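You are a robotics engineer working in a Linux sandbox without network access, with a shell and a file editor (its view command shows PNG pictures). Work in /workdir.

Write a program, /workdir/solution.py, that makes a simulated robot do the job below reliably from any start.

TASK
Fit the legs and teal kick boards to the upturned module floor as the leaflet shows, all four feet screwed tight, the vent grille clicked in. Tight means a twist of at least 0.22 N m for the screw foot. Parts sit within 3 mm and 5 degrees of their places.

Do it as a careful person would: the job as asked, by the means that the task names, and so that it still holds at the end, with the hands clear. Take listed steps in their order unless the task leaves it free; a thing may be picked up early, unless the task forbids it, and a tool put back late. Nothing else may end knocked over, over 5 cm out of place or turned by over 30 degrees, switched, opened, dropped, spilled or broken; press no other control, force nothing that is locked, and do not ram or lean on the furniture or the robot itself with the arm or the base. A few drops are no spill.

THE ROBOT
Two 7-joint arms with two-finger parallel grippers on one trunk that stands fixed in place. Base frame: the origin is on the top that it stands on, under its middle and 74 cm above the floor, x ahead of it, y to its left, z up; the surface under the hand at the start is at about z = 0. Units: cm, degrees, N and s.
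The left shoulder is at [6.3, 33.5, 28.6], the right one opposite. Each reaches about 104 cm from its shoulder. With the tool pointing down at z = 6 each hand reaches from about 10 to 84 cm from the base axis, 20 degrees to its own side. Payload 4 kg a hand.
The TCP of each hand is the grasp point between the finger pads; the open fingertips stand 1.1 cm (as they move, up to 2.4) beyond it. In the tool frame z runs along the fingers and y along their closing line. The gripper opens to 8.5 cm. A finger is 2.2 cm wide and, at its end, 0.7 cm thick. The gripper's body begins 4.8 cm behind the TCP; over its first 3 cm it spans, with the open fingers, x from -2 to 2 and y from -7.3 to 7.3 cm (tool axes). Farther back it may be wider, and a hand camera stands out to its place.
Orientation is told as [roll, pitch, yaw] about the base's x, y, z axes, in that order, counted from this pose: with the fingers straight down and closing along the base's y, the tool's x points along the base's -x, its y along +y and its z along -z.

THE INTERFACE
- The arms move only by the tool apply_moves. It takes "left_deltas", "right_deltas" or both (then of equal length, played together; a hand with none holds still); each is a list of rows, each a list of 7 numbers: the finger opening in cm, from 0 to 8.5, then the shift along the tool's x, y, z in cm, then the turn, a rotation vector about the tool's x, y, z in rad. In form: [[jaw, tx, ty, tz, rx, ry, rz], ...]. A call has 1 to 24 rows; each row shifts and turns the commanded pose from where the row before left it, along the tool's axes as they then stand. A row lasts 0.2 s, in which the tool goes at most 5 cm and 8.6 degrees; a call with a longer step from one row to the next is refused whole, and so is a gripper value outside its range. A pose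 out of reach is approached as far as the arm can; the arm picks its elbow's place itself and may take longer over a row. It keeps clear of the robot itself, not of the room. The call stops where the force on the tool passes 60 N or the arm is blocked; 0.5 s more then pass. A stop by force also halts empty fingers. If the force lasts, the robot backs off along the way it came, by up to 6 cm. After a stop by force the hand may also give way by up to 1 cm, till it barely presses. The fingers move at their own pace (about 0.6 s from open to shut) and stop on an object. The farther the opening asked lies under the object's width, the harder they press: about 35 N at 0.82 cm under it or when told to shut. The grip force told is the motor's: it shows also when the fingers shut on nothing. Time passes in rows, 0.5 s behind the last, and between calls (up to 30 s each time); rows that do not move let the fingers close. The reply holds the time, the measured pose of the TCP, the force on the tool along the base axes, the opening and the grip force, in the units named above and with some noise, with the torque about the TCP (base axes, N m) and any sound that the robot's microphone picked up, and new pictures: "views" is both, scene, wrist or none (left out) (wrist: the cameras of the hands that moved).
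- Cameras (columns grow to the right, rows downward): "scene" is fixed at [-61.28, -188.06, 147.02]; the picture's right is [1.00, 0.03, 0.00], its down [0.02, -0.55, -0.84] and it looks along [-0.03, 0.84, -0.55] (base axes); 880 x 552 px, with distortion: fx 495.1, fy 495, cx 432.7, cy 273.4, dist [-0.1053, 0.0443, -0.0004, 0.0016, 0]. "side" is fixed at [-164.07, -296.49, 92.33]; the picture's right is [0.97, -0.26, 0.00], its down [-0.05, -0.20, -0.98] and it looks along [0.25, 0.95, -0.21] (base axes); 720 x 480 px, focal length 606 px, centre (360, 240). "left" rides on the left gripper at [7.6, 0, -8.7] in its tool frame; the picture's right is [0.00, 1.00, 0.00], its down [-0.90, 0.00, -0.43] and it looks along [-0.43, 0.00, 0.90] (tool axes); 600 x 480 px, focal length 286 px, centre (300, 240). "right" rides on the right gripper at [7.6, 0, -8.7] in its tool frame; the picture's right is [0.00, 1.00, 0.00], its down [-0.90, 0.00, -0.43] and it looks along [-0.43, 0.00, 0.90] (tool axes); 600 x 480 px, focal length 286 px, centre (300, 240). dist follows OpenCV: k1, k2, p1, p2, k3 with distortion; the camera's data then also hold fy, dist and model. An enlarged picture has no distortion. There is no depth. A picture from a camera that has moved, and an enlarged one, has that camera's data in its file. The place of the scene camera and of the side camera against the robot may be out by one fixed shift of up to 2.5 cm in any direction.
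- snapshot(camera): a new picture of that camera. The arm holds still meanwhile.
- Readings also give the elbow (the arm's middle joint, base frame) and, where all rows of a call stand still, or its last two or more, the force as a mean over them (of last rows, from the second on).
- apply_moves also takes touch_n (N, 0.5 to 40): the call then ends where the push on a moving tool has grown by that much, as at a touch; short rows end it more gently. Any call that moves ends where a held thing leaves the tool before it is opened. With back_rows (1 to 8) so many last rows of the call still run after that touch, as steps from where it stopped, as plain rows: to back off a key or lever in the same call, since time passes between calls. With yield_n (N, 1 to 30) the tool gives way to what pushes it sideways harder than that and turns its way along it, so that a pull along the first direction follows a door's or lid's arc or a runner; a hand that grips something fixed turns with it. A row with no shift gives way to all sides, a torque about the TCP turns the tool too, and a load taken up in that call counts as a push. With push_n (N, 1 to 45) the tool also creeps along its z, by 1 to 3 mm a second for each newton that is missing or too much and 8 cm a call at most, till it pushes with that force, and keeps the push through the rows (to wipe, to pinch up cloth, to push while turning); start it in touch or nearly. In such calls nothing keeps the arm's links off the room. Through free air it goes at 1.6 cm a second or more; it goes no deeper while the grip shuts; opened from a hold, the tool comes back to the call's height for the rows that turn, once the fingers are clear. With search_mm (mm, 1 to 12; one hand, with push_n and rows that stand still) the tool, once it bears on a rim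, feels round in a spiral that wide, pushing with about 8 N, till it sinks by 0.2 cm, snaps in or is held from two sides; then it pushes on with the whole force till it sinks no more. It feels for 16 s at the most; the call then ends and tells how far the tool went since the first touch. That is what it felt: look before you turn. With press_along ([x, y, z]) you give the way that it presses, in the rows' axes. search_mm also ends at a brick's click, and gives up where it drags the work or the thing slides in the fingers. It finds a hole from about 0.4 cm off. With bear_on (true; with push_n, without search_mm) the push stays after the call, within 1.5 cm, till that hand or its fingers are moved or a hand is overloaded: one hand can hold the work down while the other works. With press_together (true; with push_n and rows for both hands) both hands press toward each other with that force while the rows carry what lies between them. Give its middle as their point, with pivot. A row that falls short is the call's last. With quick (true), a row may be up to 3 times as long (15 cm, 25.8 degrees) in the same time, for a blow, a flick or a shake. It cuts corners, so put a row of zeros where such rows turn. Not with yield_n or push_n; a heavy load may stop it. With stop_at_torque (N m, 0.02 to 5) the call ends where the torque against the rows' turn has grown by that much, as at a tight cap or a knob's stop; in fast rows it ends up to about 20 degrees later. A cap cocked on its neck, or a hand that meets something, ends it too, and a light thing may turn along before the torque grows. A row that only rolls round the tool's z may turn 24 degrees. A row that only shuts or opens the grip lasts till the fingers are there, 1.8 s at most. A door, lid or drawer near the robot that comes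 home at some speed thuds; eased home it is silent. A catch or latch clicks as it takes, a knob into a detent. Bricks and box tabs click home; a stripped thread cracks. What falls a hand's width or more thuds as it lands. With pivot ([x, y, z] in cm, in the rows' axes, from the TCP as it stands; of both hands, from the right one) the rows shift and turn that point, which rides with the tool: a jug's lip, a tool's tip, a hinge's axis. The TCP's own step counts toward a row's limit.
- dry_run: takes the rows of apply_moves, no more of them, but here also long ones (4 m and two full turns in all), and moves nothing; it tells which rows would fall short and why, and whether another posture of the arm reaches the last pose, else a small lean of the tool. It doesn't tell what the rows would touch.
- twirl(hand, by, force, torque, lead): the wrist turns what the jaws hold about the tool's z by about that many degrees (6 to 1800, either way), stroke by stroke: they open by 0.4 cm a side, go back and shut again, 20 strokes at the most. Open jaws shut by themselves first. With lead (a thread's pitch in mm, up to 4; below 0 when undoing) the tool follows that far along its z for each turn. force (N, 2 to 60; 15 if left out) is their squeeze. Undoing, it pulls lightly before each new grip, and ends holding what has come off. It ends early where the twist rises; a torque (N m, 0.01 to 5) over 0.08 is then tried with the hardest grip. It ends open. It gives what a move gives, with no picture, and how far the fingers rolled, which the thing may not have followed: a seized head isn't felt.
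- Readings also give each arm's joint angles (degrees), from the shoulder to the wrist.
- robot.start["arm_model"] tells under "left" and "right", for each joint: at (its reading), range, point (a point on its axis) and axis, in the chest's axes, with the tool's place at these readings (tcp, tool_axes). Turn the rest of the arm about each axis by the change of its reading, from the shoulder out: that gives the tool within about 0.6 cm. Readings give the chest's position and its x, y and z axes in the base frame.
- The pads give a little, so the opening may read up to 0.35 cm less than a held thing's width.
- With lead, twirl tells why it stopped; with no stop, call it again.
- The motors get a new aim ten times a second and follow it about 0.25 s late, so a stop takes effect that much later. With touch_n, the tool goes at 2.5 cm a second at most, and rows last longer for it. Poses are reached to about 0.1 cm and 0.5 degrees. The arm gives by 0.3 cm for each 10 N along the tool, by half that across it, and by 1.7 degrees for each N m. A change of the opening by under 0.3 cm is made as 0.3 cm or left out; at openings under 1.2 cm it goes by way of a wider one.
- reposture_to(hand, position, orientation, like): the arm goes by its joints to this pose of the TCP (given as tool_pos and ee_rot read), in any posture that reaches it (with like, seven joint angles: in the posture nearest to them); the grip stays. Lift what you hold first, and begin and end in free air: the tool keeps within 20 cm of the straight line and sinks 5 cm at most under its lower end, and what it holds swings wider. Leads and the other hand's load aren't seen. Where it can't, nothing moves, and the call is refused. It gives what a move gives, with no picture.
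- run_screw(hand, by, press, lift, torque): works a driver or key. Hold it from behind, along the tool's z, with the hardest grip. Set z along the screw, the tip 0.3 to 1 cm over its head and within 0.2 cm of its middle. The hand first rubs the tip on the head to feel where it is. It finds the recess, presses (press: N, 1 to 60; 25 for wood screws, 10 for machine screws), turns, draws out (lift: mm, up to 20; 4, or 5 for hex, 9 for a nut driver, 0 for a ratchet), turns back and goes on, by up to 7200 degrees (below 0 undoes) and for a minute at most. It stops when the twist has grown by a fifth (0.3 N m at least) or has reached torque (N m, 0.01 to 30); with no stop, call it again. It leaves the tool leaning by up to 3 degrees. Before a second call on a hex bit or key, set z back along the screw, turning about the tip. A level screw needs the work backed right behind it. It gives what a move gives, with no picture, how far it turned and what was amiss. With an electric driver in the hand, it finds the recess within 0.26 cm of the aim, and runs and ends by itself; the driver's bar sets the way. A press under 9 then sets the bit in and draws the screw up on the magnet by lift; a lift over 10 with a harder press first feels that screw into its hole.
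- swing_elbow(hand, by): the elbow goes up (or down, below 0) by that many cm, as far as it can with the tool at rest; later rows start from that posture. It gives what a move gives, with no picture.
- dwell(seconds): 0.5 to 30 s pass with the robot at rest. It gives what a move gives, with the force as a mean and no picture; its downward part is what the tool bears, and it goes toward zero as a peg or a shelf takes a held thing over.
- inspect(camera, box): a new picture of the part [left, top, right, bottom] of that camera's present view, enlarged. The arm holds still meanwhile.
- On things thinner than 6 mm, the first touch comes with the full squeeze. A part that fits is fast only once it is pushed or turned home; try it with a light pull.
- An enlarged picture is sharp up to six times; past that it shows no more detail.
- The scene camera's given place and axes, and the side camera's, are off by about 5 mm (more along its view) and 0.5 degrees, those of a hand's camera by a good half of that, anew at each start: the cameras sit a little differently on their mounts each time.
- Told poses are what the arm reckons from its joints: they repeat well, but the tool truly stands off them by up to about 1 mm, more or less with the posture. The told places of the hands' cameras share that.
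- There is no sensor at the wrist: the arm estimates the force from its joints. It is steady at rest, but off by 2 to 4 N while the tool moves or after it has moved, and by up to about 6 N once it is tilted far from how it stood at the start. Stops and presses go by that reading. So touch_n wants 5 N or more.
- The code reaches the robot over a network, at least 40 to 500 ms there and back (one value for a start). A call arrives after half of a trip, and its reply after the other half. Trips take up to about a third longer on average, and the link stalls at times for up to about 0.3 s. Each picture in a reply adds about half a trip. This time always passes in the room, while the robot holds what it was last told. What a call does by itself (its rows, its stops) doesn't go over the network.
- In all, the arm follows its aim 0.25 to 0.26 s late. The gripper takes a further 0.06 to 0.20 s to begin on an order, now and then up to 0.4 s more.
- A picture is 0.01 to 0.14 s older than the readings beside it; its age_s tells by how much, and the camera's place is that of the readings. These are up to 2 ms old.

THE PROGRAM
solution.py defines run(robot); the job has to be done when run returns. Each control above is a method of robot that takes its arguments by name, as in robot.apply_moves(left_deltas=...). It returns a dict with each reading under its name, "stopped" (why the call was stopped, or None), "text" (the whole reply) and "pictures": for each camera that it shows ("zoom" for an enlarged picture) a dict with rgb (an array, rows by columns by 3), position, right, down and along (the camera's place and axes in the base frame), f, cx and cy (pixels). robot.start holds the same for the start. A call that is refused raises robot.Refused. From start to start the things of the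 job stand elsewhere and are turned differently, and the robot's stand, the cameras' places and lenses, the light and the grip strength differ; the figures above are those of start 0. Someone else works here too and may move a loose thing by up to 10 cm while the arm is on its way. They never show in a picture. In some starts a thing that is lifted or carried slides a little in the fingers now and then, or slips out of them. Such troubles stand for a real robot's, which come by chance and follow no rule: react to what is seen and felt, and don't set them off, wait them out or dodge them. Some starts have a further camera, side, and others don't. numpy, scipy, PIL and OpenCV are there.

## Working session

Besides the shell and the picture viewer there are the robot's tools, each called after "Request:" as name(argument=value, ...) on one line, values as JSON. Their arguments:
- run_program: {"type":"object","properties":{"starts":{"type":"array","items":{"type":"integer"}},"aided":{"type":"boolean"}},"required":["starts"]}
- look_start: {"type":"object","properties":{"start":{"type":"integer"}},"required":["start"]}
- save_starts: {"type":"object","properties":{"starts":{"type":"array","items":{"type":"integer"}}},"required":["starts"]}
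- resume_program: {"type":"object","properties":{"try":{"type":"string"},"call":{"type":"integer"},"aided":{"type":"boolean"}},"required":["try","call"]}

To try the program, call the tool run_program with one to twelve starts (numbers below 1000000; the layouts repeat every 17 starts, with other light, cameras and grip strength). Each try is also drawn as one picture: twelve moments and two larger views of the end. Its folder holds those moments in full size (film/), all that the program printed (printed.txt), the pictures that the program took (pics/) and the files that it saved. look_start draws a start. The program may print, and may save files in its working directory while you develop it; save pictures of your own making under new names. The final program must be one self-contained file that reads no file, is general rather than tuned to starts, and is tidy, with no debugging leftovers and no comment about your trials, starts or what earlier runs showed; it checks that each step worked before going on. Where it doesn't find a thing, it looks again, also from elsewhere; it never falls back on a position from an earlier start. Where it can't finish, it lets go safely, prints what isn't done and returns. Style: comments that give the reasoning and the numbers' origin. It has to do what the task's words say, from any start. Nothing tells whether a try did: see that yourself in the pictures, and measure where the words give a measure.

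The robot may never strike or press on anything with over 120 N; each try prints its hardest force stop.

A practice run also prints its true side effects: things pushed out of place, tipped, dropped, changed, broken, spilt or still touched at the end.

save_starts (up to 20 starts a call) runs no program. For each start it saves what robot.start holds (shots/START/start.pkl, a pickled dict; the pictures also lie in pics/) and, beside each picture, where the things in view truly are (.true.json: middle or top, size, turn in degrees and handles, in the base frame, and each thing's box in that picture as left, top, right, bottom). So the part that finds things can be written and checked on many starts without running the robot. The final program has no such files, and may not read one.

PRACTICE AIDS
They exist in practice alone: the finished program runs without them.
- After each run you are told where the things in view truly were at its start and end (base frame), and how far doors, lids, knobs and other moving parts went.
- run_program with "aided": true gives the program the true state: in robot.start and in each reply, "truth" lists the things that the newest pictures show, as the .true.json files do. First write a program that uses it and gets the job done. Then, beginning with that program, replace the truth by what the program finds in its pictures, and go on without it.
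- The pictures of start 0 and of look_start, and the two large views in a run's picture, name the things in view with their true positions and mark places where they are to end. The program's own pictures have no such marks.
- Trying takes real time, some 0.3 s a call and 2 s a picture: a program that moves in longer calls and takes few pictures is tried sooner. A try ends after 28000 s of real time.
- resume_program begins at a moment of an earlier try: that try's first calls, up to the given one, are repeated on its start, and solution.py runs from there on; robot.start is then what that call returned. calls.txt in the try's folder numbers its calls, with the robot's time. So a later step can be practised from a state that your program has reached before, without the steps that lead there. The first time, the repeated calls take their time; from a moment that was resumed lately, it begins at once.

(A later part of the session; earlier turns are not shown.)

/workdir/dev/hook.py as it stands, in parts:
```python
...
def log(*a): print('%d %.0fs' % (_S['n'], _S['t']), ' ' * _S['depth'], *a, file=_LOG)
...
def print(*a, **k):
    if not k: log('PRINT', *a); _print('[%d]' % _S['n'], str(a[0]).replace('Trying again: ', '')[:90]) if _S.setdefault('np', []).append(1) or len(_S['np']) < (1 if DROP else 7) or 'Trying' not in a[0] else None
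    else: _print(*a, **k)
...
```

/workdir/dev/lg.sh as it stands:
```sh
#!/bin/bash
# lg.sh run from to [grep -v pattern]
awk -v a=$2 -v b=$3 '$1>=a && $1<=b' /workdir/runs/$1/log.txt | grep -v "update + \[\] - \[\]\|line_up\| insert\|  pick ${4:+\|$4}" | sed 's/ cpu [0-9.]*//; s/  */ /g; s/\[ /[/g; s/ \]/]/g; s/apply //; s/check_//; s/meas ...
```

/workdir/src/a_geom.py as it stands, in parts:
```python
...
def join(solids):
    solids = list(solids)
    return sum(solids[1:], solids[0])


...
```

View /workdir/pics/m1.png

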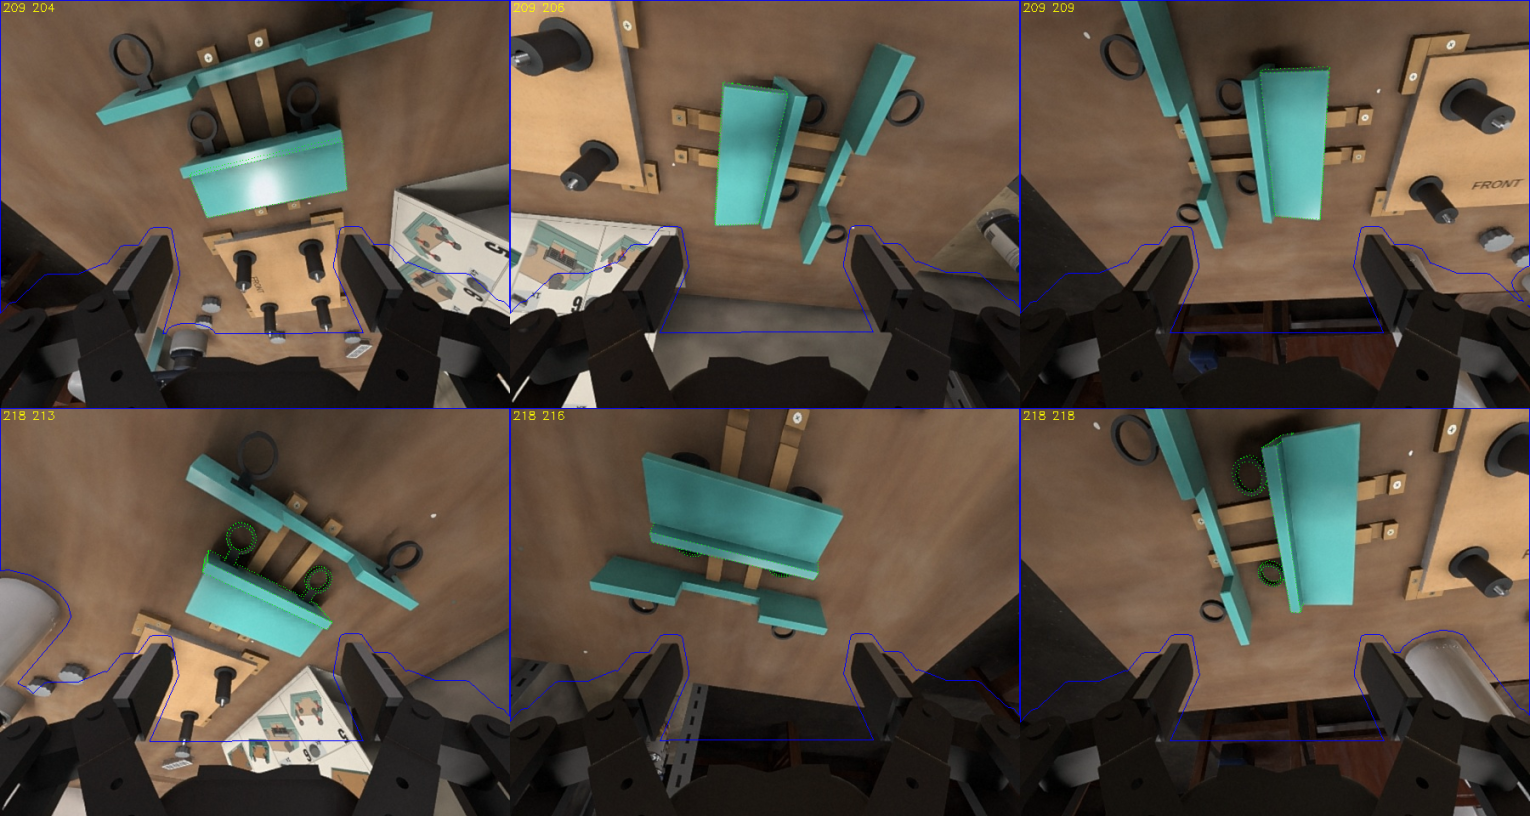

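View /workdir/pics/m2.png

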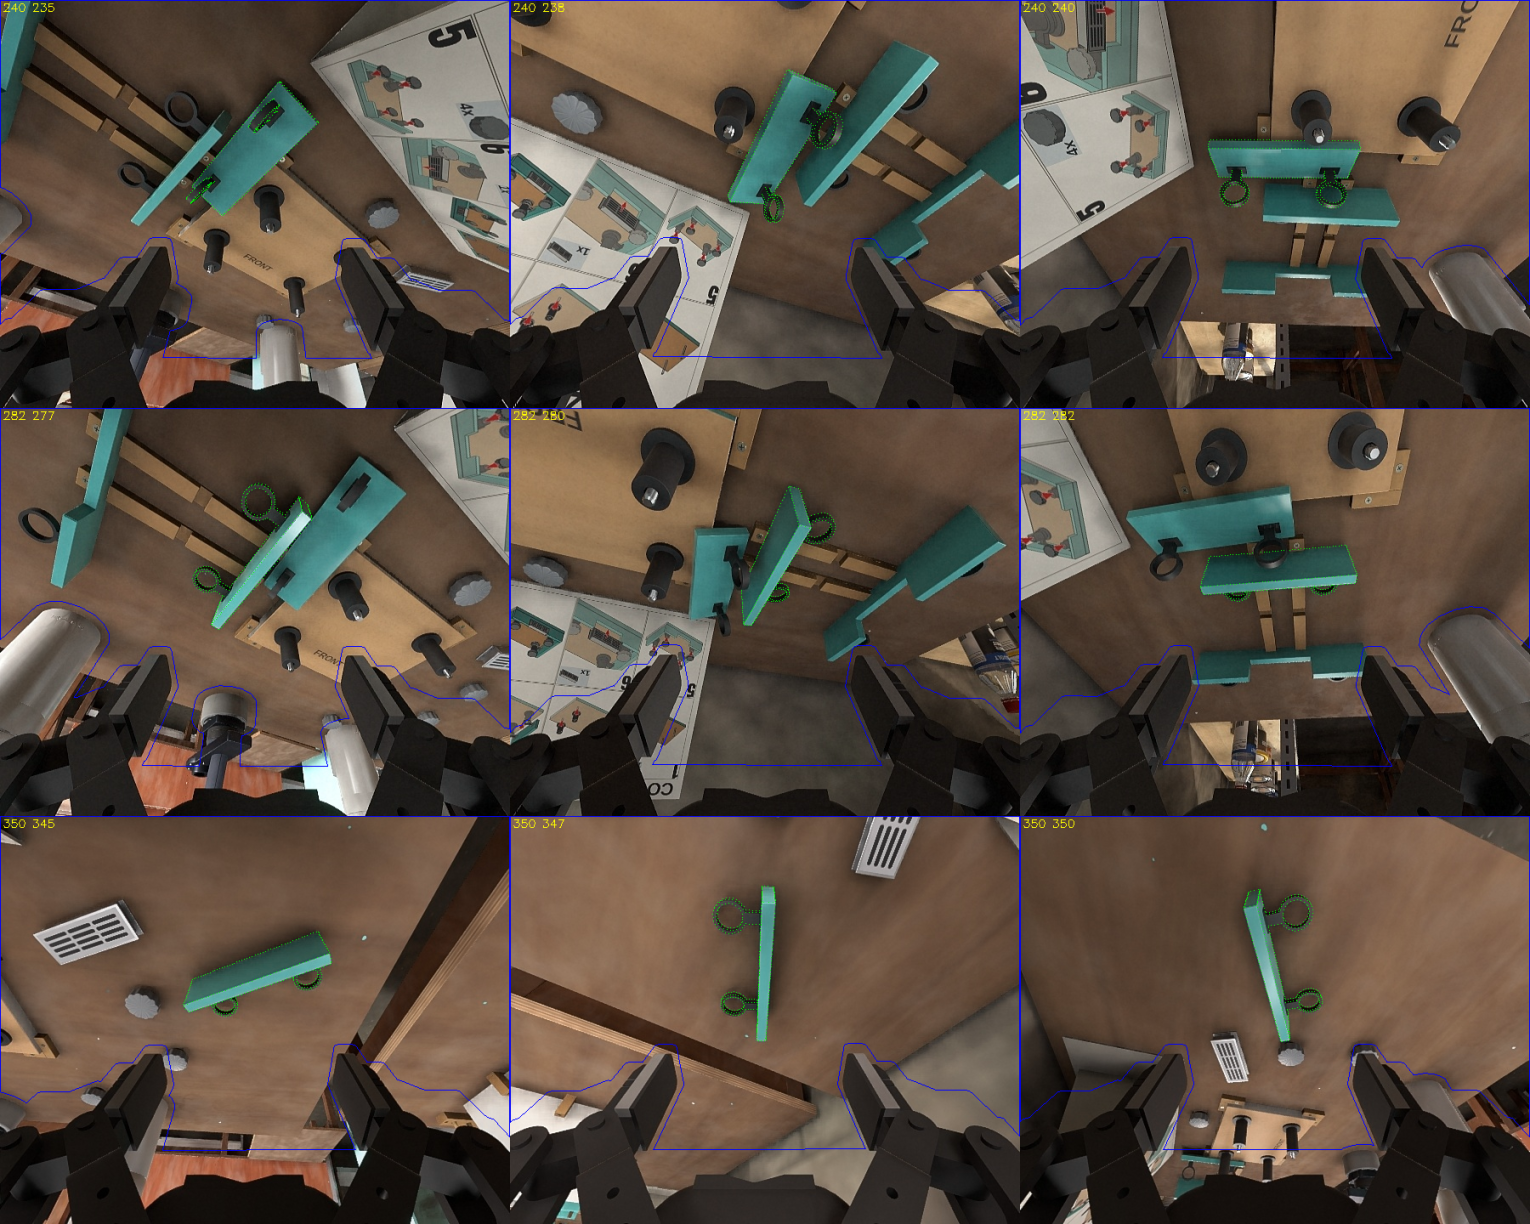

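```bash
cd /workdir && W=190 dev/lg.sh 028_start203 544 580 "floor" ; W=150 dev/lg.sh 028_start202 453 475 "floor"; W=150 dev/lg.sh 028_start203 660 678 "floor\|travel"
```

```text
544 1498s travel l [40. 18.92 24.] [26. 51. 119. -64. 95. -9.] [-19. 52. 10. 120. -66. 102. -5.]
546 1500s hold m 0.65 d [-0.04 0.01 0.01] [-0.02 0.01 0.01] at [40.01 11.04 24.]
548 1504s . l 9 {'touch_n': 10.0} [40.1 12.96 23.95] F [1.8 3.1 2.] w 6.19 
553 1509s hold m 0.63 d [-0.06 0.03 0.01] [0.06 -0.26 -0.] at [40.12 11.07 23.99]
554 1514s travel r [28. -53.05 32.] [-43. -1. 106. 0. 75. -68.] [-12. -2. 30. 107. 1. 75. 67.]
555 1520s travel l [26.66 -14.5 14.44] [-67. 37. 86. 0. 58. -66.] [72. 37. 10. 86. -7. 58. -61.]
556 1520s hold m 0.63 d [0.01 -0.02 -0.18] [-0.01 6.16 -0.01] at [26.56 -14.48 12.71]
560 1524s hold m 0.54 d [0.01 -0. -0.02] [-0.02 -0.65 0.] at [26.62 -14.53 10.27]
564 1528s . l 5 {'touch_n': 8.0} [26.77 -14.59 11.42] F [0. 0.6 1.9] w 4.2 stopped in row 5 (left hand): the force on the tool changed by as much as was asked; the commanded pose now li 
565 1530s . l 3 {'touch_n': 8.0} [26.77 -14.62 11.42] F [0.2 0.3 2.3] w 4.2 stopped in row 3 (left hand): the force on the tool changed by as much as was asked; the commanded pose now li 
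566 1540s . l 2 {'push_n': 8.0, 'search_mm': 3} [26.99 -14.42 11.] F [0.7 0.1 0.6] w 4.12 stopped in row 2 (left hand): it sank and bears again, or is held from two sides; the commanded pose
567 1541s . l 1 {'touch_n': 8.0} [26.99 -14.42 11.] F [0.2 1.4 4.2] w 4.12 
568 1542s hold m 0.56 d [-0.09 -0. 0.02] [0.04 1.7 -0.01] at [26.71 -14.45 9.31]
569 1548s . l 24 {'push_n': 6} [26.26 -14.5 10.83] F [-0.1 2.9 7.3] w 4.01 
570 1549s tighten left foot
575 1615s . l twirl 0 {'by': 1080, 'force': 15, 'torque': 0.65, 'lead': 1.25} [26.69 -14.52 10.58] F [0.9 0.2 1.] w 6.08 fingers rolled: 820.0 | strokes: 6
576 1676s . l twirl 0 {'by': 1080, 'force': 15, 'torque': 0.65, 'lead': 1.25} [26.72 -14.46 10.47] F [0.1 0.2 0.6] w 6.0 fingers rolled: 720.0 | strokes: 5
577 1735s . l twirl 0 {'by': 1080, 'force': 15, 'torque': 0.65, 'lead': 1.25} [26.66 -14.49 10.29] F [1. 2.3 1.5] w 6.0 the twist at the wrist rose to the torque asked for fingers rolled: 47
578 1747s . l twirl 0 {'by': 1080, 'force': 15, 'torque': 0.65, 'lead': 1.25} [26.62 -14.54 10.3] F [0.2 0.6 1.1] w 6.0 the twist at the wrist rose to the torque asked for fingers rolled: 1.
580 1749s in_place foot True [0.02 0.04 0.02 1.32]
580 1749s === fit_part foot
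580 1749s choose [23.11 -43.81 1.05] right grip [-0.46 0. 3.13] [0.26 0. -0.97] q [-32. 33. 136. -1. 26. -1.]
453 1603s in_place foot True [0.05 0.03 -0.02 1.05]
453 1603s === fit_part grille
453 1603s turn_right_way_up grille
454 1608s travel l [28. 23.06 32.] [-24. -9. 112. -0. 76. 2.] [30. -9. 5. 112. 1. 76. 1.]
455 1611s travel r [0.96 -55.62 12.49] [-117. 16. 132. 15. 44. 32.] [-77. 20. 51. 134. -31. 51. -10.]
456 1612s confirm 0.92 [0.93 -0.08 -0.]
457 1616s travel r [11.49 -56.68 12.49] [-66. 18. 129. -12. 46. -26.] [-48. 18. 23. 129. 4. 45. 37.]
458 1617s confirm 0.83 [-0.04 0.05 0.]
458 1617s choose [6.78 -54.86 0.9] right grip [-4.19 1.82 1.95] [0.26 -0.97 0.] q [-91. 36. 127. 2. 32. 3.]
460 1623s travel r [6.24 -60.57 8.52] [-91. 28. 122. 2. 45. 3.] [-66. 31. 34. 123. -22. 49. 20.]
461 1624s confirm 0.93 [0.03 -0.05 -0.]
463 1627s . r 9 {'touch_n': 10.0} [6.37 -59.06 2.74] F [0.1 0.6 1.4] w 5.92 
466 1630s hold m 0.88 d [-0.03 0.05 -0.01] [0.11 0.22 0.13] at [6.75 -54.8 8.87]
466 1630s pass_over right 
467 1635s INJECTED DROP grille [45.72 -1.39 28.43]
468 1639s . r 16 {} [45.83 5.75 34.37] F [2. 0.5 1.8] w 5.08 heard: thud, thud, thud
469 1640s PRINT Trying again: the grille slipped out of the fingers.
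470 1646s travel r [28. -72.94 32.] [-61. 21. 79. 0. 80. -30.] [-48. 21. 19. 80. -7. 81. 37.]
471 1648s travel l [41.95 7.29 26.] [-35. 21. 90. -0. 70. 10.] [37. 20. 3. 90. -1. 70. 11.]
473 1653s travel l [41.95 7.29 26.] [-36. 21. 90. 0. 70. -81.] [49. 21. 20. 90. -7. 70. -74.]
475 1658s travel l [41.95 7.29 26.] [-36. 21. 90. 0. 69. 9.] [37. 20. 2. 90. -1. 69. 10.]
660 2119s confirm 0.96 [-0.08 0.04 0.]
662 2122s . r 9 {'touch_n': 10.0} [39.55 -40.94 2.76] F [0.3 -1.3 1.3] w 5.93 
665 2126s hold m 0.83 d [0.08 0.04 0.01] [0.14 0.27 -0.03] at [40.82 -37.1 8.93]
665 2126s pass_over right 
665 2126s INJECTED DROP grille [44.7 -14.25 22.02]
666 2130s . r 14 {} [48.47 -10.91 26.1] F [1.2 -3. 0.7] w 5.07 heard: thud
667 2132s PRINT Trying again: the grille slipped out of the fingers.
669 2136s update + [('grille', [45.0, -12.3, 0.9], -0.0)] - []
676 2151s recognise grille [45. -12.3 0.9] 3 (array([44.93, -12.47, 1.89]), array([0. , 0.81, -0.59]))
676 2151s choose None
676 2151s PRINT Trying again: no hand can get at the grille.
```

```bash
cd /workdir && W=200 dev/lg.sh 028_start203 612 652 "floor"; ls runs/028_start203/v06[234]*
```

```text
612 1823s . r 9 {'touch_n': 8.0} [32.03 -27.7 3.22] F [-0.2 1.4 2.9] w 4.24 
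614 1825s choose [31. -28. 1.05] left grip [0. 0. 2.92] [0. 0. -1.] q [-68. 63. 52. 0. 64. 7.]
615 1829s travel r [28. -53.05 32.] [-42. -0. 105. -0. 76. -1.] [-19. -1. 23. 105. 1. 76. 1.]
618 1837s travel l [31. -28. 8.92] [-68. 59. 50. -0. 71. 8.] [62. 60. -17. 50. 15. 71. 0.]
619 1838s confirm 0.80 [-0.02 0.08 -0.]
621 1842s . l 9 {'touch_n': 10.0} [30.89 -27.86 2.92] F [-0.2 0.8 0.9] w 6.33 
624 1845s hold m 0.45 d [0.04 0.06 0.06] [-0.02 0.08 0.] at [30.92 -27.87 9.02]
626 1851s . l swing 0 {'by': 20} [26.63 4.35 14.38] F [0.7 0.7 0.] w 4.24 
626 1851s travel l [26.66 4.39 14.49] [-54. 19. 118. 0. 43. 126.] [30. 22. -31. 117. 17. 44. 109.]
627 1852s hold m 0.59 d [-0. -0.02 0.04] [-0.07 0.03 0.] at [26.6 4.39 12.4]
631 1856s hold m 0.64 d [-0.01 -0.01 0.02] [-0.07 -0.19 0.] at [26.62 4.45 10.17]
635 1860s . l 5 {'touch_n': 8.0} [26.77 4.37 11.47] F [-0.3 0.7 1.3] w 4.24 stopped in row 5 (left hand): the force on the tool changed by as much as was asked; the commanded pose now li 
636 1862s . l 2 {'touch_n': 8.0} [26.76 4.37 11.47] F [-0.1 0.7 1.1] w 4.24 stopped in row 2 (left hand): the force on the tool changed by as much as was asked; the commanded pose now li 
637 1869s . l 2 {'push_n': 8.0, 'search_mm': 3} [26.79 4.51 11.09] F [-0.6 0.5 2.6] w 4.24 stopped in row 2 (left hand): it sank and bears again, or is held from two sides; the commanded pose is now t
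638 1870s . l 1 {'touch_n': 8.0} [26.79 4.51 11.09] F [-0.4 0.6 1.9] w 4.24 
639 1871s hold m 0.49 d [0.02 0.02 -0.] [-0.03 -0.11 0.] at [26.73 4.56 9.1]
640 1872s . l 3 {'push_n': 6} [26.78 4.47 11.09] F [-1. 0.8 5.5] w 4.24 
641 1874s tighten left foot
645 1938s . l twirl 0 {'by': 1080, 'force': 15, 'torque': 0.65, 'lead': 1.25} [26.64 4.58 10.57] F [0.1 0.8 0.] w 6.23 fingers rolled: 800.0 | strokes: 5
646 1998s . l twirl 0 {'by': 1080, 'force': 15, 'torque': 0.65, 'lead': 1.25} [26.73 4.57 10.46] F [0.6 1.2 0.7] w 6.19 fingers rolled: 720.0 | strokes: 5
647 2074s . l twirl 0 {'by': 1080, 'force': 15, 'torque': 0.65, 'lead': 1.25} [26.74 4.54 10.27] F [0.4 1. 0.7] w 6.0 the twist at the wrist rose to the torque asked for fingers rolled: 630.0 | stroke
648 2085s . l twirl 0 {'by': 1080, 'force': 15, 'torque': 0.65, 'lead': 1.25} [26.7 4.57 10.25] F [1.3 1.3 0.5] w 6.0 the twist at the wrist rose to the torque asked for fingers rolled: 1.0 | strokes:
650 2087s in_place foot True [0.03 0.03 0.02 1.32]
650 2087s === fit_part grille
650 2087s turn_right_way_up grille
651 2092s travel l [28. 42.99 32.] [24. -9. 112. -0. 77. 57.] [-28. -9. -2. 112. -0. 77. 58.]
652 2094s travel r [44.95 -39.84 12.49] [-15. 34. 99. 8. 61. 24.] [-7. 34. 13. 99. -15. 62. -16.]
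runs/028_start203/v0624.pkl
runs/028_start203/v0627.pkl
runs/028_start203/v0631.pkl
runs/028_start203/v0639.pkl
```

```bash
cd /workdir && W=200 dev/lg.sh 028_start203 472 509 "floor\|travel"; ls runs/028_start203/v0[45]* | sed 's/.*v0//; s/.pkl//' | tr '\n' ' '
```

```text
472 1182s recognise foot [37.7 -28.4 1.] 3 (array([37.76, -28.39, 1.05]), array([-0., -0., 1.]))
472 1182s choose [37.76 -28.39 1.05] right grip [0. 0. 2.92] [0. 0. -1.] q [8. 33. 130. -0. 17. 8.]
475 1196s confirm 0.89 [-0.02 -0.02 0.]
477 1199s . r 9 {'touch_n': 10.0} [37.77 -28.37 3.04] F [0. 0.6 2.2] w 6.23 
480 1202s hold m 0.70 d [-0.25 -0. 0.32] [-0.01 -3.03 0.] at [37.48 -28.43 8.8]
482 1206s hold m 0.56 d [0.02 -0.02 0.04] [-0.03 0.39 -0.] at [38.17 -14.6 12.53]
486 1209s hold m 0.58 d [0.01 0. -0.02] [0.02 0.11 -0.] at [38.2 -14.61 10.35]
490 1214s . r 5 {'touch_n': 8.0} [38.27 -14.42 11.54] F [-1.1 -1.2 6.] w 4.24 
491 1215s hold m 0.58 d [-0.01 -0.01 0.] [-0.02 0.11 -0.] at [38.16 -14.49 9.32]
492 1220s . r 23 {'push_n': 6} [38.2 -14.68 11.54] F [-0.1 0.2 5.2] w 4.24 
493 1222s tighten right foot
498 1244s . r twirl 0 {'by': 1080, 'force': 15, 'torque': 0.65, 'lead': 1.25} [38.07 -14.52 10.59] F [0.8 -0.1 1.2] w 0.76 the grip shut on nothing fingers rolled: 60.0 | strokes: 1
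499 1310s . r twirl 0 {'by': 1080, 'force': 15, 'torque': 0.65, 'lead': 1.25} [38.34 -14.53 10.6] F [0.6 -0.6 0.6] w 1.41 it turns too hard, or the strokes slip, at about 0.13 N m fingers rolled: 384.
500 1382s . r twirl 0 {'by': 1080, 'force': 15, 'torque': 0.65, 'lead': 1.25} [38.29 -14.42 10.89] F [0.4 -1.3 1.1] w 0.0 the grip shut on nothing fingers rolled: 467.0 | strokes: 8
501 1384s . r twirl 0 {'by': 1080, 'force': 15, 'torque': 0.65, 'lead': 1.25} [38.29 -14.42 10.89] F [0.2 -1.2 1.] w 0.0 the jaws are shut, and hold nothing fingers rolled: 0.0 | strokes: 0
502 1386s . r twirl 0 {'by': 1080, 'force': 15, 'torque': 0.65, 'lead': 1.25} [38.29 -14.42 10.89] F [0.2 -1.2 1.] w 0.0 the jaws are shut, and hold nothing fingers rolled: 0.0 | strokes: 0
503 1388s . r twirl 0 {'by': 1080, 'force': 15, 'torque': 0.65, 'lead': 1.25} [38.29 -14.42 10.89] F [0.2 -1.3 1.] w 0.0 the jaws are shut, and hold nothing fingers rolled: 0.0 | strokes: 0
505 1390s in_place foot False None
507 1394s in_place foot False None
509 1399s in_place foot False [0.08 0.1 -1.1 0.58]
509 1399s === fit_part foot
509 1399s choose [44.26 -4.84 1.55] right grip [0. 0. 2.92] [0. 0. -1.] q [29. 55. 76. 11. 69. -122.]
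403 408 411 413 416 419 424 426 430 432 440 452 456 461 465 467 469 472 475 480 482 486 491 505 507 509 512 517 522 524 527 530 535 540 545 546 552 553 556 560 568 580 584 589 593 595 597 
```

```bash
cd /workdir && python dev/ov.py 028_start203 480 482 486 491 505 509 crop=180,130,420,370 sc=2.2 cols=3; grep -h "^49[0-9] " runs/028_start203/log.txt | grep -o "heard.*"
```

```text
(no output)
```

View /workdir/pics/m.png

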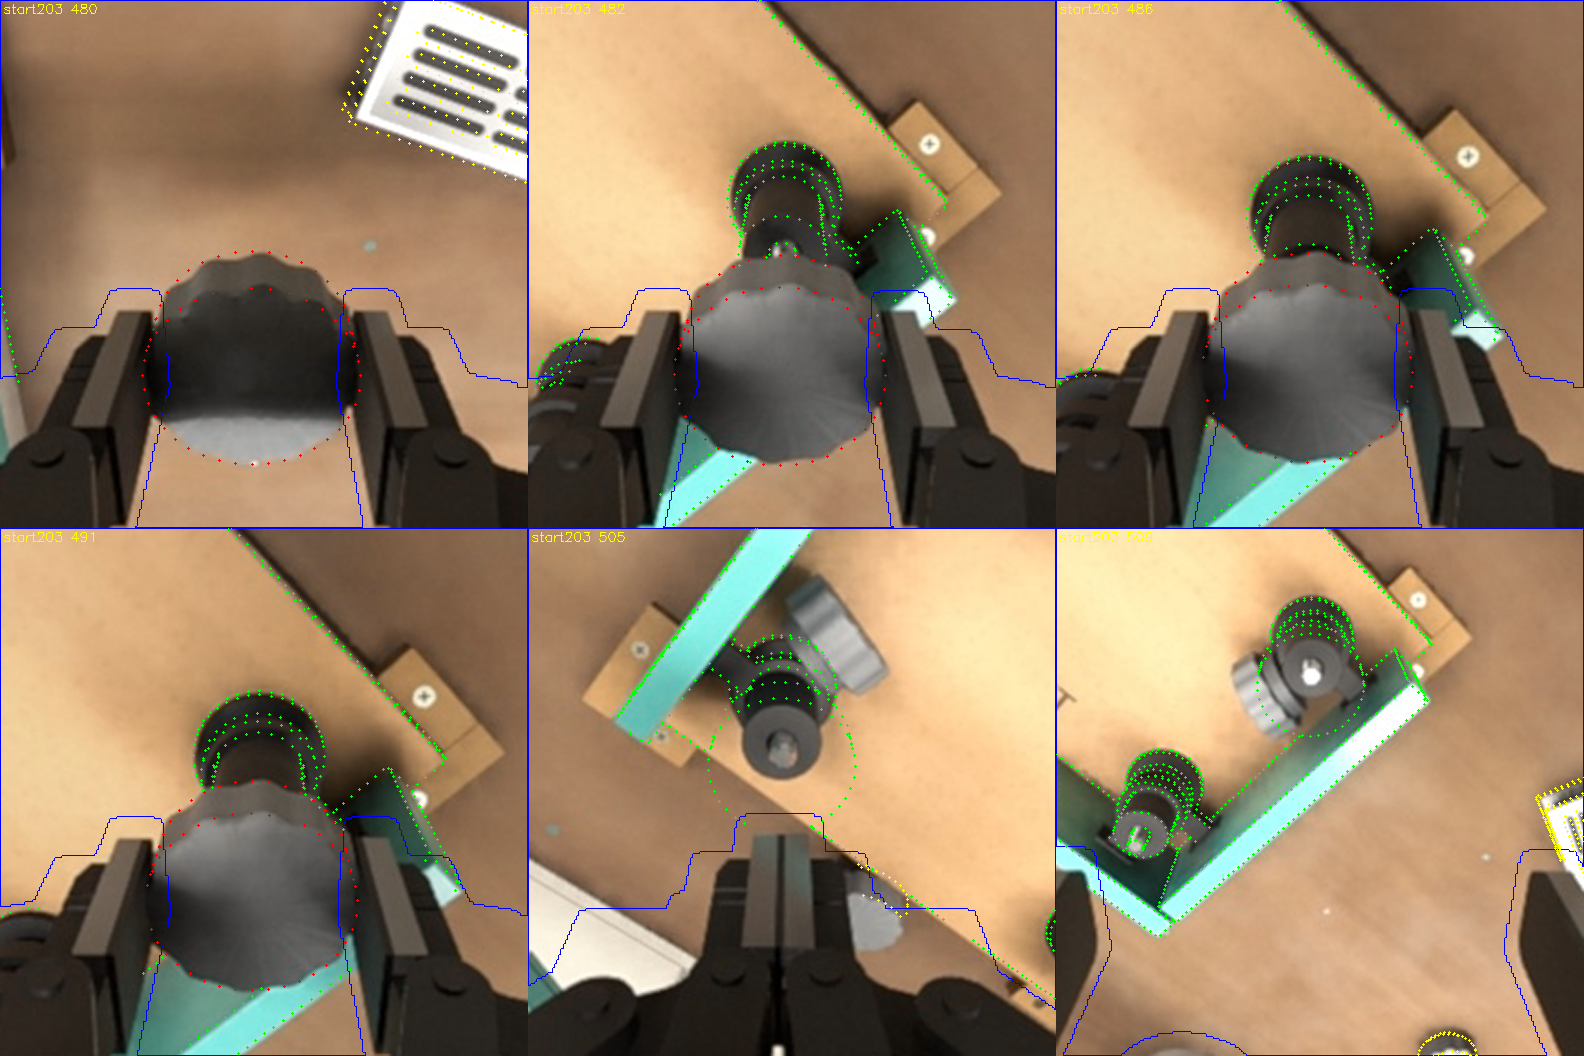

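```bash
cd /workdir && python - <<'E'
import re,glob,numpy as np
for f in sorted(glob.glob('runs/02[1358]*/log.txt')):
    L=open(f).read().split('\n');out=[]
    for i,l in enumerate(L):
        if ' tighten ' in l:
            z=lambda s,k=0: float(re.findall(r'\[([^\]]*)\]',s)[k].split()[2])
            st,hold,low=L[i-1],L[i-2],L[i-3]
            try:
                srch=any('search_mm' in x for x in L[i-5:i])
                rolled=sum(float(re.findall(r'rolled: ([-\d.]+)',x)[0]) for x in L[i:i+7] if 'twirl' in x)
                out.append('%.2f%s F%.0f dz%.2f n%s r%.0f'%(z(hold,2),'S' if srch else '',z(low,1),z(st)-z(low),st.split()[5],rolled))
            except Exception as e: out.append('?')
    if out: print(f[5:17],' | '.join(out))
E
```

```text
021_start1/l 9.18 F2 dz-0.06 n23 r2013 | 9.28 F5 dz-0.03 n16 r2063 | 9.32S F3 dz-0.04 n12 r2134
021_start13/ 9.24 F2 dz-0.09 n24 r2033 | 9.22 F2 dz-0.03 n12 r2099
021_start3/l 9.18S F0 dz-0.06 n24 r2012 | 9.30 F3 dz-0.05 n24 r2029 | 9.36S F3 dz-0.04 n12 r2095 | 9.31 F3 dz-0.09 n24 r2016
021_start4/l 9.26 F3 dz-0.13 n24 r2002 | 9.12 F1 dz-0.08 n24 r2005 | 9.26 F4 dz-0.04 n15 r2042 | 9.28 F4 dz-0.05 n24 r2001
021_start5/l 9.15 F2 dz-0.10 n23 r2042 | 9.14S F4 dz-0.06 n24 r2016 | 9.22 F4 dz-0.05 n12 r2135 | 9.35 F4 dz-0.08 n24 r1996
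021_start6/l 9.26 F4 dz-0.08 n24 r2025 | 9.20 F2 dz-0.05 n20 r2043 | 9.24 F2 dz-0.06 n24 r2020 | 9.32 F6 dz-0.01 n3 r2150
021_start8/l 9.22 F4 dz-0.09 n24 r2026 | 9.22 F4 dz-0.05 n24 r2026 | 9.24 F3 dz-0.03 n13 r2119
021_start9/l 9.31 F5 dz-0.06 n22 r2057 | 9.16 F4 dz-0.06 n24 r2016 | 9.22 F-0 dz-0.05 n24 r2024 | 9.35S F3 dz0.00 n8 r2176
023_start13/ 9.10 F-0 dz-0.08 n21 r2033 | 9.16 F3 dz-0.07 n24 r2011 | 9.18S F-1 dz-0.05 n11 r2119 | 9.20 F2 dz-0.05 n24 r1991
023_start15/ 9.43 F4 dz-0.38 n24 r2140 | 9.12 F-1 dz-0.06 n24 r2020 | 9.24 F1 dz-0.07 n15 r2066
023_start2/l 9.26 F4 dz-0.05 n16 r2083 | 9.29 F5 dz-0.08 n24 r2044 | 9.19 F3 dz-0.05 n24 r1989 | 9.15 F5 dz-0.03 n10 r2146
023_start7/l 9.14 F1 dz-0.03 n21 r2039 | 9.19 F4 dz-0.04 n16 r2073 | 9.20 F2 dz-0.02 n11 r2099 | 9.30 F6 dz-0.03 n12 r2084
023_start8/l 9.21 F1 dz-0.04 n23 r2002 | 9.18 F0 dz-0.06 n24 r2025 | 9.21 F3 dz-0.03 n13 r2105 | 9.19 F3 dz-0.02 n16 r2067
025_start203 9.05 F5 dz-0.31 n22 r2003 | 9.16 F2 dz-0.06 n24 r2006 | 9.38 F6 dz-0.43 n24 r2053
028_start202 9.13S F-0 dz-0.05 n24 r2006 | 9.16 F1 dz-0.06 n11 r2099 | 9.13 F-0 dz-0.02 n15 r2058 | 9.30 F4 dz-0.40 n24 r2043
028_start203 9.13S F7 dz-0.07 n18 r2061 | 9.32 F6 dz0.00 n23 r911 | 9.31S F4 dz-0.17 n24 r2016 | 9.10S F2 dz0.00 n3 r2151
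028_start205 9.19 F-2 dz-0.06 n16 r2114 | 9.11 F-1 dz-0.08 n23 r2019 | 9.30S F4 dz-0.02 n4 r2181 | 9.27 F1 dz-0.03 n11 r2383
```

```bash
cd /workdir && wc -l src/*.py && cat src/a_geom.py src/b_parts.py
```

```text
  183 src/a_geom.py
  123 src/b_parts.py
  417 src/c_view.py
  187 src/d_arm.py
   62 src/e_grips.py
  295 src/f_cell.py
  186 src/g_lookout.py
  256 src/h_job.py
 1709 total
from contextlib import suppress
from functools import lru_cache
from itertools import islice, product

import cv2
import numpy as np
from numpy.linalg import inv, norm
from scipy.spatial.transform import Rotation

# ------------------------------------------------------------------------------- poses
# A pose is a 4 x 4 matrix, or a stack of them. Units are cm and degrees.

X, Y, Z = np.eye(3)
DOWN = np.diag([-1.0, 1, -1, 1])  # the tool at roll = pitch = yaw = 0


def pose(move=(0, 0, 0), turn=(0, 0, 0)):
    """The pose with this translation and this rotation vector (degrees)."""
    move, turn = np.broadcast_arrays(np.asarray(move, float), np.asarray(turn, float))
    T = np.tile(np.eye(4), move.shape[:-1] + (1, 1))
    T[..., :3, :3] = Rotation.from_rotvec(np.radians(turn).reshape(-1, 3)).as_matrix().reshape(move.shape + (3,))
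    T[..., :3, 3] = move
    return T


def spin(axis, angle):
    return pose(turn=np.multiply.outer(angle, axis))


def apply(T, points):
    return points @ np.swapaxes(T[..., :3, :3], -1, -2) + T[..., None, :3, 3]


def turn_of(T):
    return np.degrees(Rotation.from_matrix(T[..., :3, :3]).as_rotvec())


def gap(A, B):
    """Distance and angle between two poses."""
    D = inv(A) @ B
    return norm(D[..., :3, 3], axis=-1), norm(turn_of(D), axis=-1)


def pointing(position, z):
    """A pose at this position whose z axis runs along z."""
    axis = np.cross(Z, z) + 1e-9 * X
    return pose(position, axis / norm(axis) * np.degrees(np.arccos(z[2] / norm(z))))


def grid(*axes):
    return np.array(list(product(*axes)), float)


def steps(half, step):
    """Evenly spaced values from -half to half, at most a step apart."""
    return np.linspace(-half, half, int(np.ceil(2 * half / step)) + 1)


# ------------------------------------------------------------------------------ solids
# Every thing, the robot included, is a few boxes and tubes. The same solids serve to
# predict edges in a picture, to tell what hides what, and to keep the hands clear.

WOOD, TEAL, BLACK, GREY, OTHER = range(5)
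BOX = -1.0  # in place of a tube's bore


class Solids:
    def __init__(self, T, half, bore, colour):
        self.T, self.half, self.bore, self.colour = T, half, bore, colour

    def __add__(self, other):
        return Solids(*map(np.concatenate, zip(vars(self).values(), vars(other).values())))

    def __getitem__(self, which):
        return Solids(*(field[which] for field in vars(self).values()))

    def __iter__(self):
        return zip(*vars(self).values())

    def moved(self, T):
        return Solids(T @ self.T, self.half, self.bore, self.colour)

    def grown(self, by):
        return Solids(self.T, self.half + by, self.bore, self.colour)

    def local(self, points):
        """The points in each solid's frame: axes by solids by points."""
        axes = self.T[:, :3, :3].transpose(2, 0, 1)
        return axes @ points.T - (axes * self.T[:, :3, 3]).sum(axis=2, keepdims=True)

    def distance(self, points):
        """Signed distance, solids by points. Bores count as filled."""
        q, tube = np.abs(self.local(points)), self.bore >= 0
        q[0, tube] = np.hypot(q[0, tube], q[1, tube])
        q[1, tube] = -1e3
        q -= self.half.T[..., None]
        return norm(np.maximum(q, 0), axis=0) + np.minimum(q.max(axis=0), 0)

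    def hide(self, points, eye):
        """Which points are hidden from the eye. The solids are shrunk by a hair, so that
        they don't hide the points on their own surface."""
        start = self.local(points)
        ray = self.local(eye[None]) - start + 1e-9
        half = self.half.T[..., None] - 0.03
        a, b = (-half - start) / ray, (half - start) / ray
        enter, leave = np.minimum(a, b).max(axis=0, initial=0), np.maximum(a, b).min(axis=0, initial=1)
        # Of the rays that cross a tube's box, only those count that pass through its wall.
        solid, point = hit = np.nonzero(enter < leave)
        start, ray, bore = start[:2, solid, point], ray[:2, solid, point], self.bore[solid]
        nearest = np.clip(-(start * ray).sum(axis=0) / (ray * ray).sum(axis=0), enter[hit], leave[hit])
        r_in, r_near, r_out = (np.hypot(*(start + t * ray)) for t in (enter[hit], nearest, leave[hit]))
        in_wall = (r_near < half[0, solid, 0]) & (np.maximum(r_in, r_out) > bore + 0.03 * (bore > 0))
        return np.isin(np.arange(len(points)), point[(bore < 0) | in_wall])

    def corners(self):
        """For each solid, points whose convex hull it is."""
        a = np.radians(np.arange(32) * 22.5)
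        tube = np.c_[np.cos(a), np.sin(a), np.repeat([-1, 1], 16)]
        box = np.tile(grid((-1, 1), (-1, 1), (-1, 1)), (4, 1))
        return apply(self.T, np.where(self.bore[:, None, None] < 0, box, tube) * self.half[:, None])

    def skin(self, step):
        """Points all over the surface."""
        points = []
        for T, half, bore, _ in self:
            p = grid(*(steps(h, step) / h for h in half))
            p = p[np.abs(p).max(axis=1) > 0.999]
            if bore >= 0:
                p[:, :2] /= np.maximum(norm(p[:, :2], axis=1), 1)[:, None]
            points.append(apply(T, p * half))
        return np.vstack(points)


def box(x, y, z, colour=OTHER):
    """A box from its ranges along the axes; a single number is a range about zero."""
    ends = np.array([(-r, r) if np.isscalar(r) else sorted(r) for r in (x, y, z)], float)
    return Solids(pose(ends.mean(axis=1))[None], np.diff(ends).T / 2, np.array([BOX]), np.array([colour]))


def tube(x, y, z, radius, colour=OTHER, bore=0.0):
    solid = box((x - radius, x + radius), (y - radius, y + radius), z, colour)
    solid.bore[0] = bore
    return solid


def link(a, b, radius, width=None):
    """A round bar from a to b, or with a width (half, along x) a flat one."""
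    a, b = np.asarray(a, float), np.asarray(b, float)
    length = (-radius, norm(b - a) + radius)
    solid = tube(0, 0, length, radius) if width is None else box(width, radius, length)
    return solid.moved(pointing(a, b - a))


def join(solids):
    solids = list(solids)
    return sum(solids[1:], solids[0])


def fingertip(opening):
    """How far the tips stand beyond the TCP: they swing on 5.7 cm links, from 1.1 cm when
    open to 2.4 cm when shut."""
    return np.sqrt(5.7 ** 2 - (opening / 2 - 0.5) ** 2) - 3.25


@lru_cache(None)
def gripper(opening):
    """The hand in its tool frame. Pads, reach and camera are as told; the linkage and the
    wrist were measured in pictures from the other hand."""
    h, tip = opening / 2, fingertip(opening)
    crank = (0, 6.2 - 0.7 * (1 - h / 4.25) ** 2, -6.4 - 2.3 * h / 4.25)
    finger = (box(1.1, (h, h + 0.7), (tip - 3.8, tip))
              + box(1.0, (h + 0.3, h + 1.5), (tip - 4.5, tip - 1.3))
              + box(1.4, (h + 0.2, h + 3.0), (tip - 5.7, tip - 3.5))
              + link((0, 1.3, -7.8), (0, h + 0.85, tip - 4.5), 0.65, 1.95)
              + link((0, h + 2.6, tip - 5.1), crank, 0.8, 1.1)
              + link((0, 3.1, -8.4), crank, 1.0, 1.5))
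    return (finger + finger.moved(spin(Z, 180))
            + box(2.0, 3.5, (-8, -5.1))         # palm
            + box(3.7, 4.2, (-14, -6.6))
            + box((-6.0, 0), 1.8, (-13, -9))    # plug
            + box((3, 9.6), 1.5, (-12, -8))     # camera
            + box((3, 7.8), 4.8, (-18.5, -14))  # sensor bar
            + tube(0, 0, (-35, -14), 4.7))      # wrist


# ------------------------------------------------------------------------------- parts
# Sizes were measured by fitting these models to pictures. A part's frame stands on the
# middle of its underside as it is fitted, with x along its length.

FLOOR_TOP = 1.8
STUDS = grid((-5.8, 5.8), (-9.5, 9.5))
STUD_TOP = 8.5
EDGE_STEP = 0.35  # spacing of the points that stand for an edge


def segment(a, b):
    """Rows of [point, direction] along a straight edge."""
    a, b = np.asarray(a, float), np.asarray(b, float)
    n = max(1, int(norm(b - a) / EDGE_STEP))
    return np.c_[np.linspace(a, b, 2 * n + 1)[1::2], np.tile((b - a) / norm(b - a), (n, 1))]


def circle(radius, z):
    a = np.linspace(0, 2 * np.pi, max(10, int(2 * np.pi * radius / EDGE_STEP)), endpoint=False)
    return np.c_[radius * np.cos(a), radius * np.sin(a), z + 0 * a, -np.sin(a), np.cos(a), 0 * a]


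def moved_edges(T, edges):
    return np.c_[apply(T, edges[:, :3]), edges[:, 3:] @ T[:3, :3].T]


def spread_out(points, count):
    """So many of the points, each as far as can be from those before it."""
    chosen = points[:1]
    while len(chosen) < count:
        chosen = np.vstack([chosen, points[norm(points[:, None] - chosen, axis=2).min(axis=1).argmax()]])
    return chosen


class Kind:
    """What is known of a kind of part: its solids, its edges, the poses it can rest in on
    a level top (given as tilts about x, the usual ones first), and the turns that leave it
    looking the same."""

    def __init__(self, name, solids, rests=(0,), usual=1, symmetry=1, marks=()):
        self.name, self.solids, self.colour, self.usual = name, solids, solids.colour[0], usual
        self.symmetry, self.round = spin(Z, np.arange(symmetry) * 360 / symmetry), symmetry > 2
        self.skin = solids.skin(1.0)
        self.middle = (self.skin.min(axis=0) + self.skin.max(axis=0)) / 2 * Z
        self.dots = spread_out(solids[solids.colour == self.colour].grown(-0.12).skin(0.6), 50)  # where it shows its colour
        # The middle line of each ring, and the half turns that leave the body where it is.
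        self.rings = np.vstack([np.empty((0, 3))] + [apply(T, circle(1.55, 0)[:, :3]) for T, _, bore, _ in solids if bore > 1])
        self.flips = pose(self.middle) @ pose(turn=180 * np.array([0 * X, X, Y, Z])[:2 if self.round else 4]) @ pose(-self.middle)
        self.reach = self.dots[:, 0].max()  # half its length
        self.rests = [self.grounded(spin(X, tilt), 0.0) for tilt in rests]
        edges = list(marks)
        for i, (T, half, bore, _) in enumerate(solids):
            if bore < 0:
                ends = grid((-1, 1), (-1, 1), (-1, 1))
                own = [segment(a * half, b * half) for a, b in product(ends, ends) if sorted(b - a) == [0, 0, 2]]
            else:
                own = [circle(r, z) for r in (half[0], bore) if r > 0 for z in (-half[2], half[2])]
            own = moved_edges(T, np.vstack(own))
            seam = np.delete(solids.distance(own[:, :3]), i, axis=0).min(axis=0, initial=1) < 0.01
            edges.append(own[~seam])
        self.fixed_edges = np.vstack(edges)

    def grounded(self, T, height):
        return pose((height - apply(T, self.skin)[:, 2].min()) * Z) @ T

    def edges(self, eye):
        """The edges, with the outlines that the tubes show to this eye."""
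        edges = [self.fixed_edges]
        for T, (radius, _, half), _, _ in self.solids[(self.solids.bore >= 0) & (self.solids.half[:, 2] > 0.5)]:
            x, y, _ = apply(inv(T), eye[None])[0]
            for side in (-1, 1):
                a = np.arctan2(y, x) + side * np.arccos(min(1, radius / np.hypot(x, y)))
                foot = radius * np.array([np.cos(a), np.sin(a), 0])
                edges.append(moved_edges(T, segment(foot - half * Z, foot + half * Z)))
        return np.vstack(edges)


def rings(spacing, offset, z):
    """A board's two rings, on stems from its inner face."""
    return join(tube(x, offset, z, 1.73, BLACK, 1.38) + box((x - 0.6, x + 0.6), (0.6, offset - 1.5), z, BLACK)
                for x in (-spacing, spacing))


# The grille's faces each show three by four dark slots.
SLOTS = [segment((x + dx, y, z + dz), (x + ex, y, z + ez))
         for x, y, z in grid((-3.23, 0, 3.23), (-0.9, 0.9), 1.95 + 0.68 * (np.arange(4) - 1.5))
         for dx, dz, ex, ez in ((-1.25, -0.185, 1.25, -0.185), (-1.25, 0.185, 1.25, 0.185),
                                (-1.44, -0.1, -1.44, 0.1), (1.44, -0.1, 1.44, 0.1))]

UPRIGHT = np.eye(4)
FLOOR = Kind('floor', box(10, 14, (0, FLOOR_TOP), WOOD) + join(tube(x, y, (FLOOR_TOP, STUD_TOP), 0.39) for x, y in STUDS))
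LEG = Kind('leg', tube(0, 0, (0.45, 5.6), 1.29, BLACK, 0.45) + tube(0, 0, (0, 0.45), 2.1, BLACK, 0.45),
           rests=(0, 99, 180), symmetry=24, marks=[circle(1.29, 0.45)])
# A foot's rim is fluted, between radii of 2.04 and 2.2.
FOOT = Kind('foot', tube(0, 0, (0.6, 2.1), 2.12, GREY) + tube(0, 0, (0, 0.6), 1.6, GREY, 0.4),
            rests=(0, 180, 90), symmetry=24, marks=[circle(1.6, 0.6)])
SHORT = Kind('short board', box(8.5, 0.6, (0, 5.8), TEAL) + rings(5.8, 3.9, (1.2, 1.9)),
             rests=(0, 90, -13, -142, 180))
LONG = Kind('long board', box(5, 0.6, (0, 2.35), TEAL) + box((-14, -5), 0.6, (0, 5.8), TEAL)
            + box((5, 14), 0.6, (0, 5.8), TEAL) + rings(9.5, 3.5, (2.7, 3.4)), rests=(0, 90, -30, -153, 180))
GRILLE = Kind('grille', box(4.95, 0.65, (0.45, 3.9), GREY)
              + box(5.5, (0.65, 0.9), (0, 3.9), GREY) + box(5.5, (-0.9, -0.65), (0, 3.9), GREY),
              rests=(90, 0, 180), usual=2, symmetry=2, marks=SLOTS)
GRILLE_FLIP = pose(3.9 * Z, 180 * Y)  # top and bottom swapped
# The leaflet stands like a tent; its printed side faces -x.
LEAFLET = Kind('leaflet', join(link((0, y, 0), (0, 0, 26.5), 0.05, 21) for y in (9.65, -9.65)).moved(spin(Z, 90)))
KIT = {LEG: 4, SHORT: 2, LONG: 1, FOOT: 4, GRILLE: 1}  # in the leaflet's order


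class Part:
    def __init__(self, kind, T):
        self.kind, self.T = kind, T
        self.doubtful = False  # whether it wants a closer look before it is taken

    @property
    def solids(self):
        return self.kind.solids.moved(self.T)

    @property
    def middle(self):
        return apply(self.T, self.kind.middle[None])[0]
```

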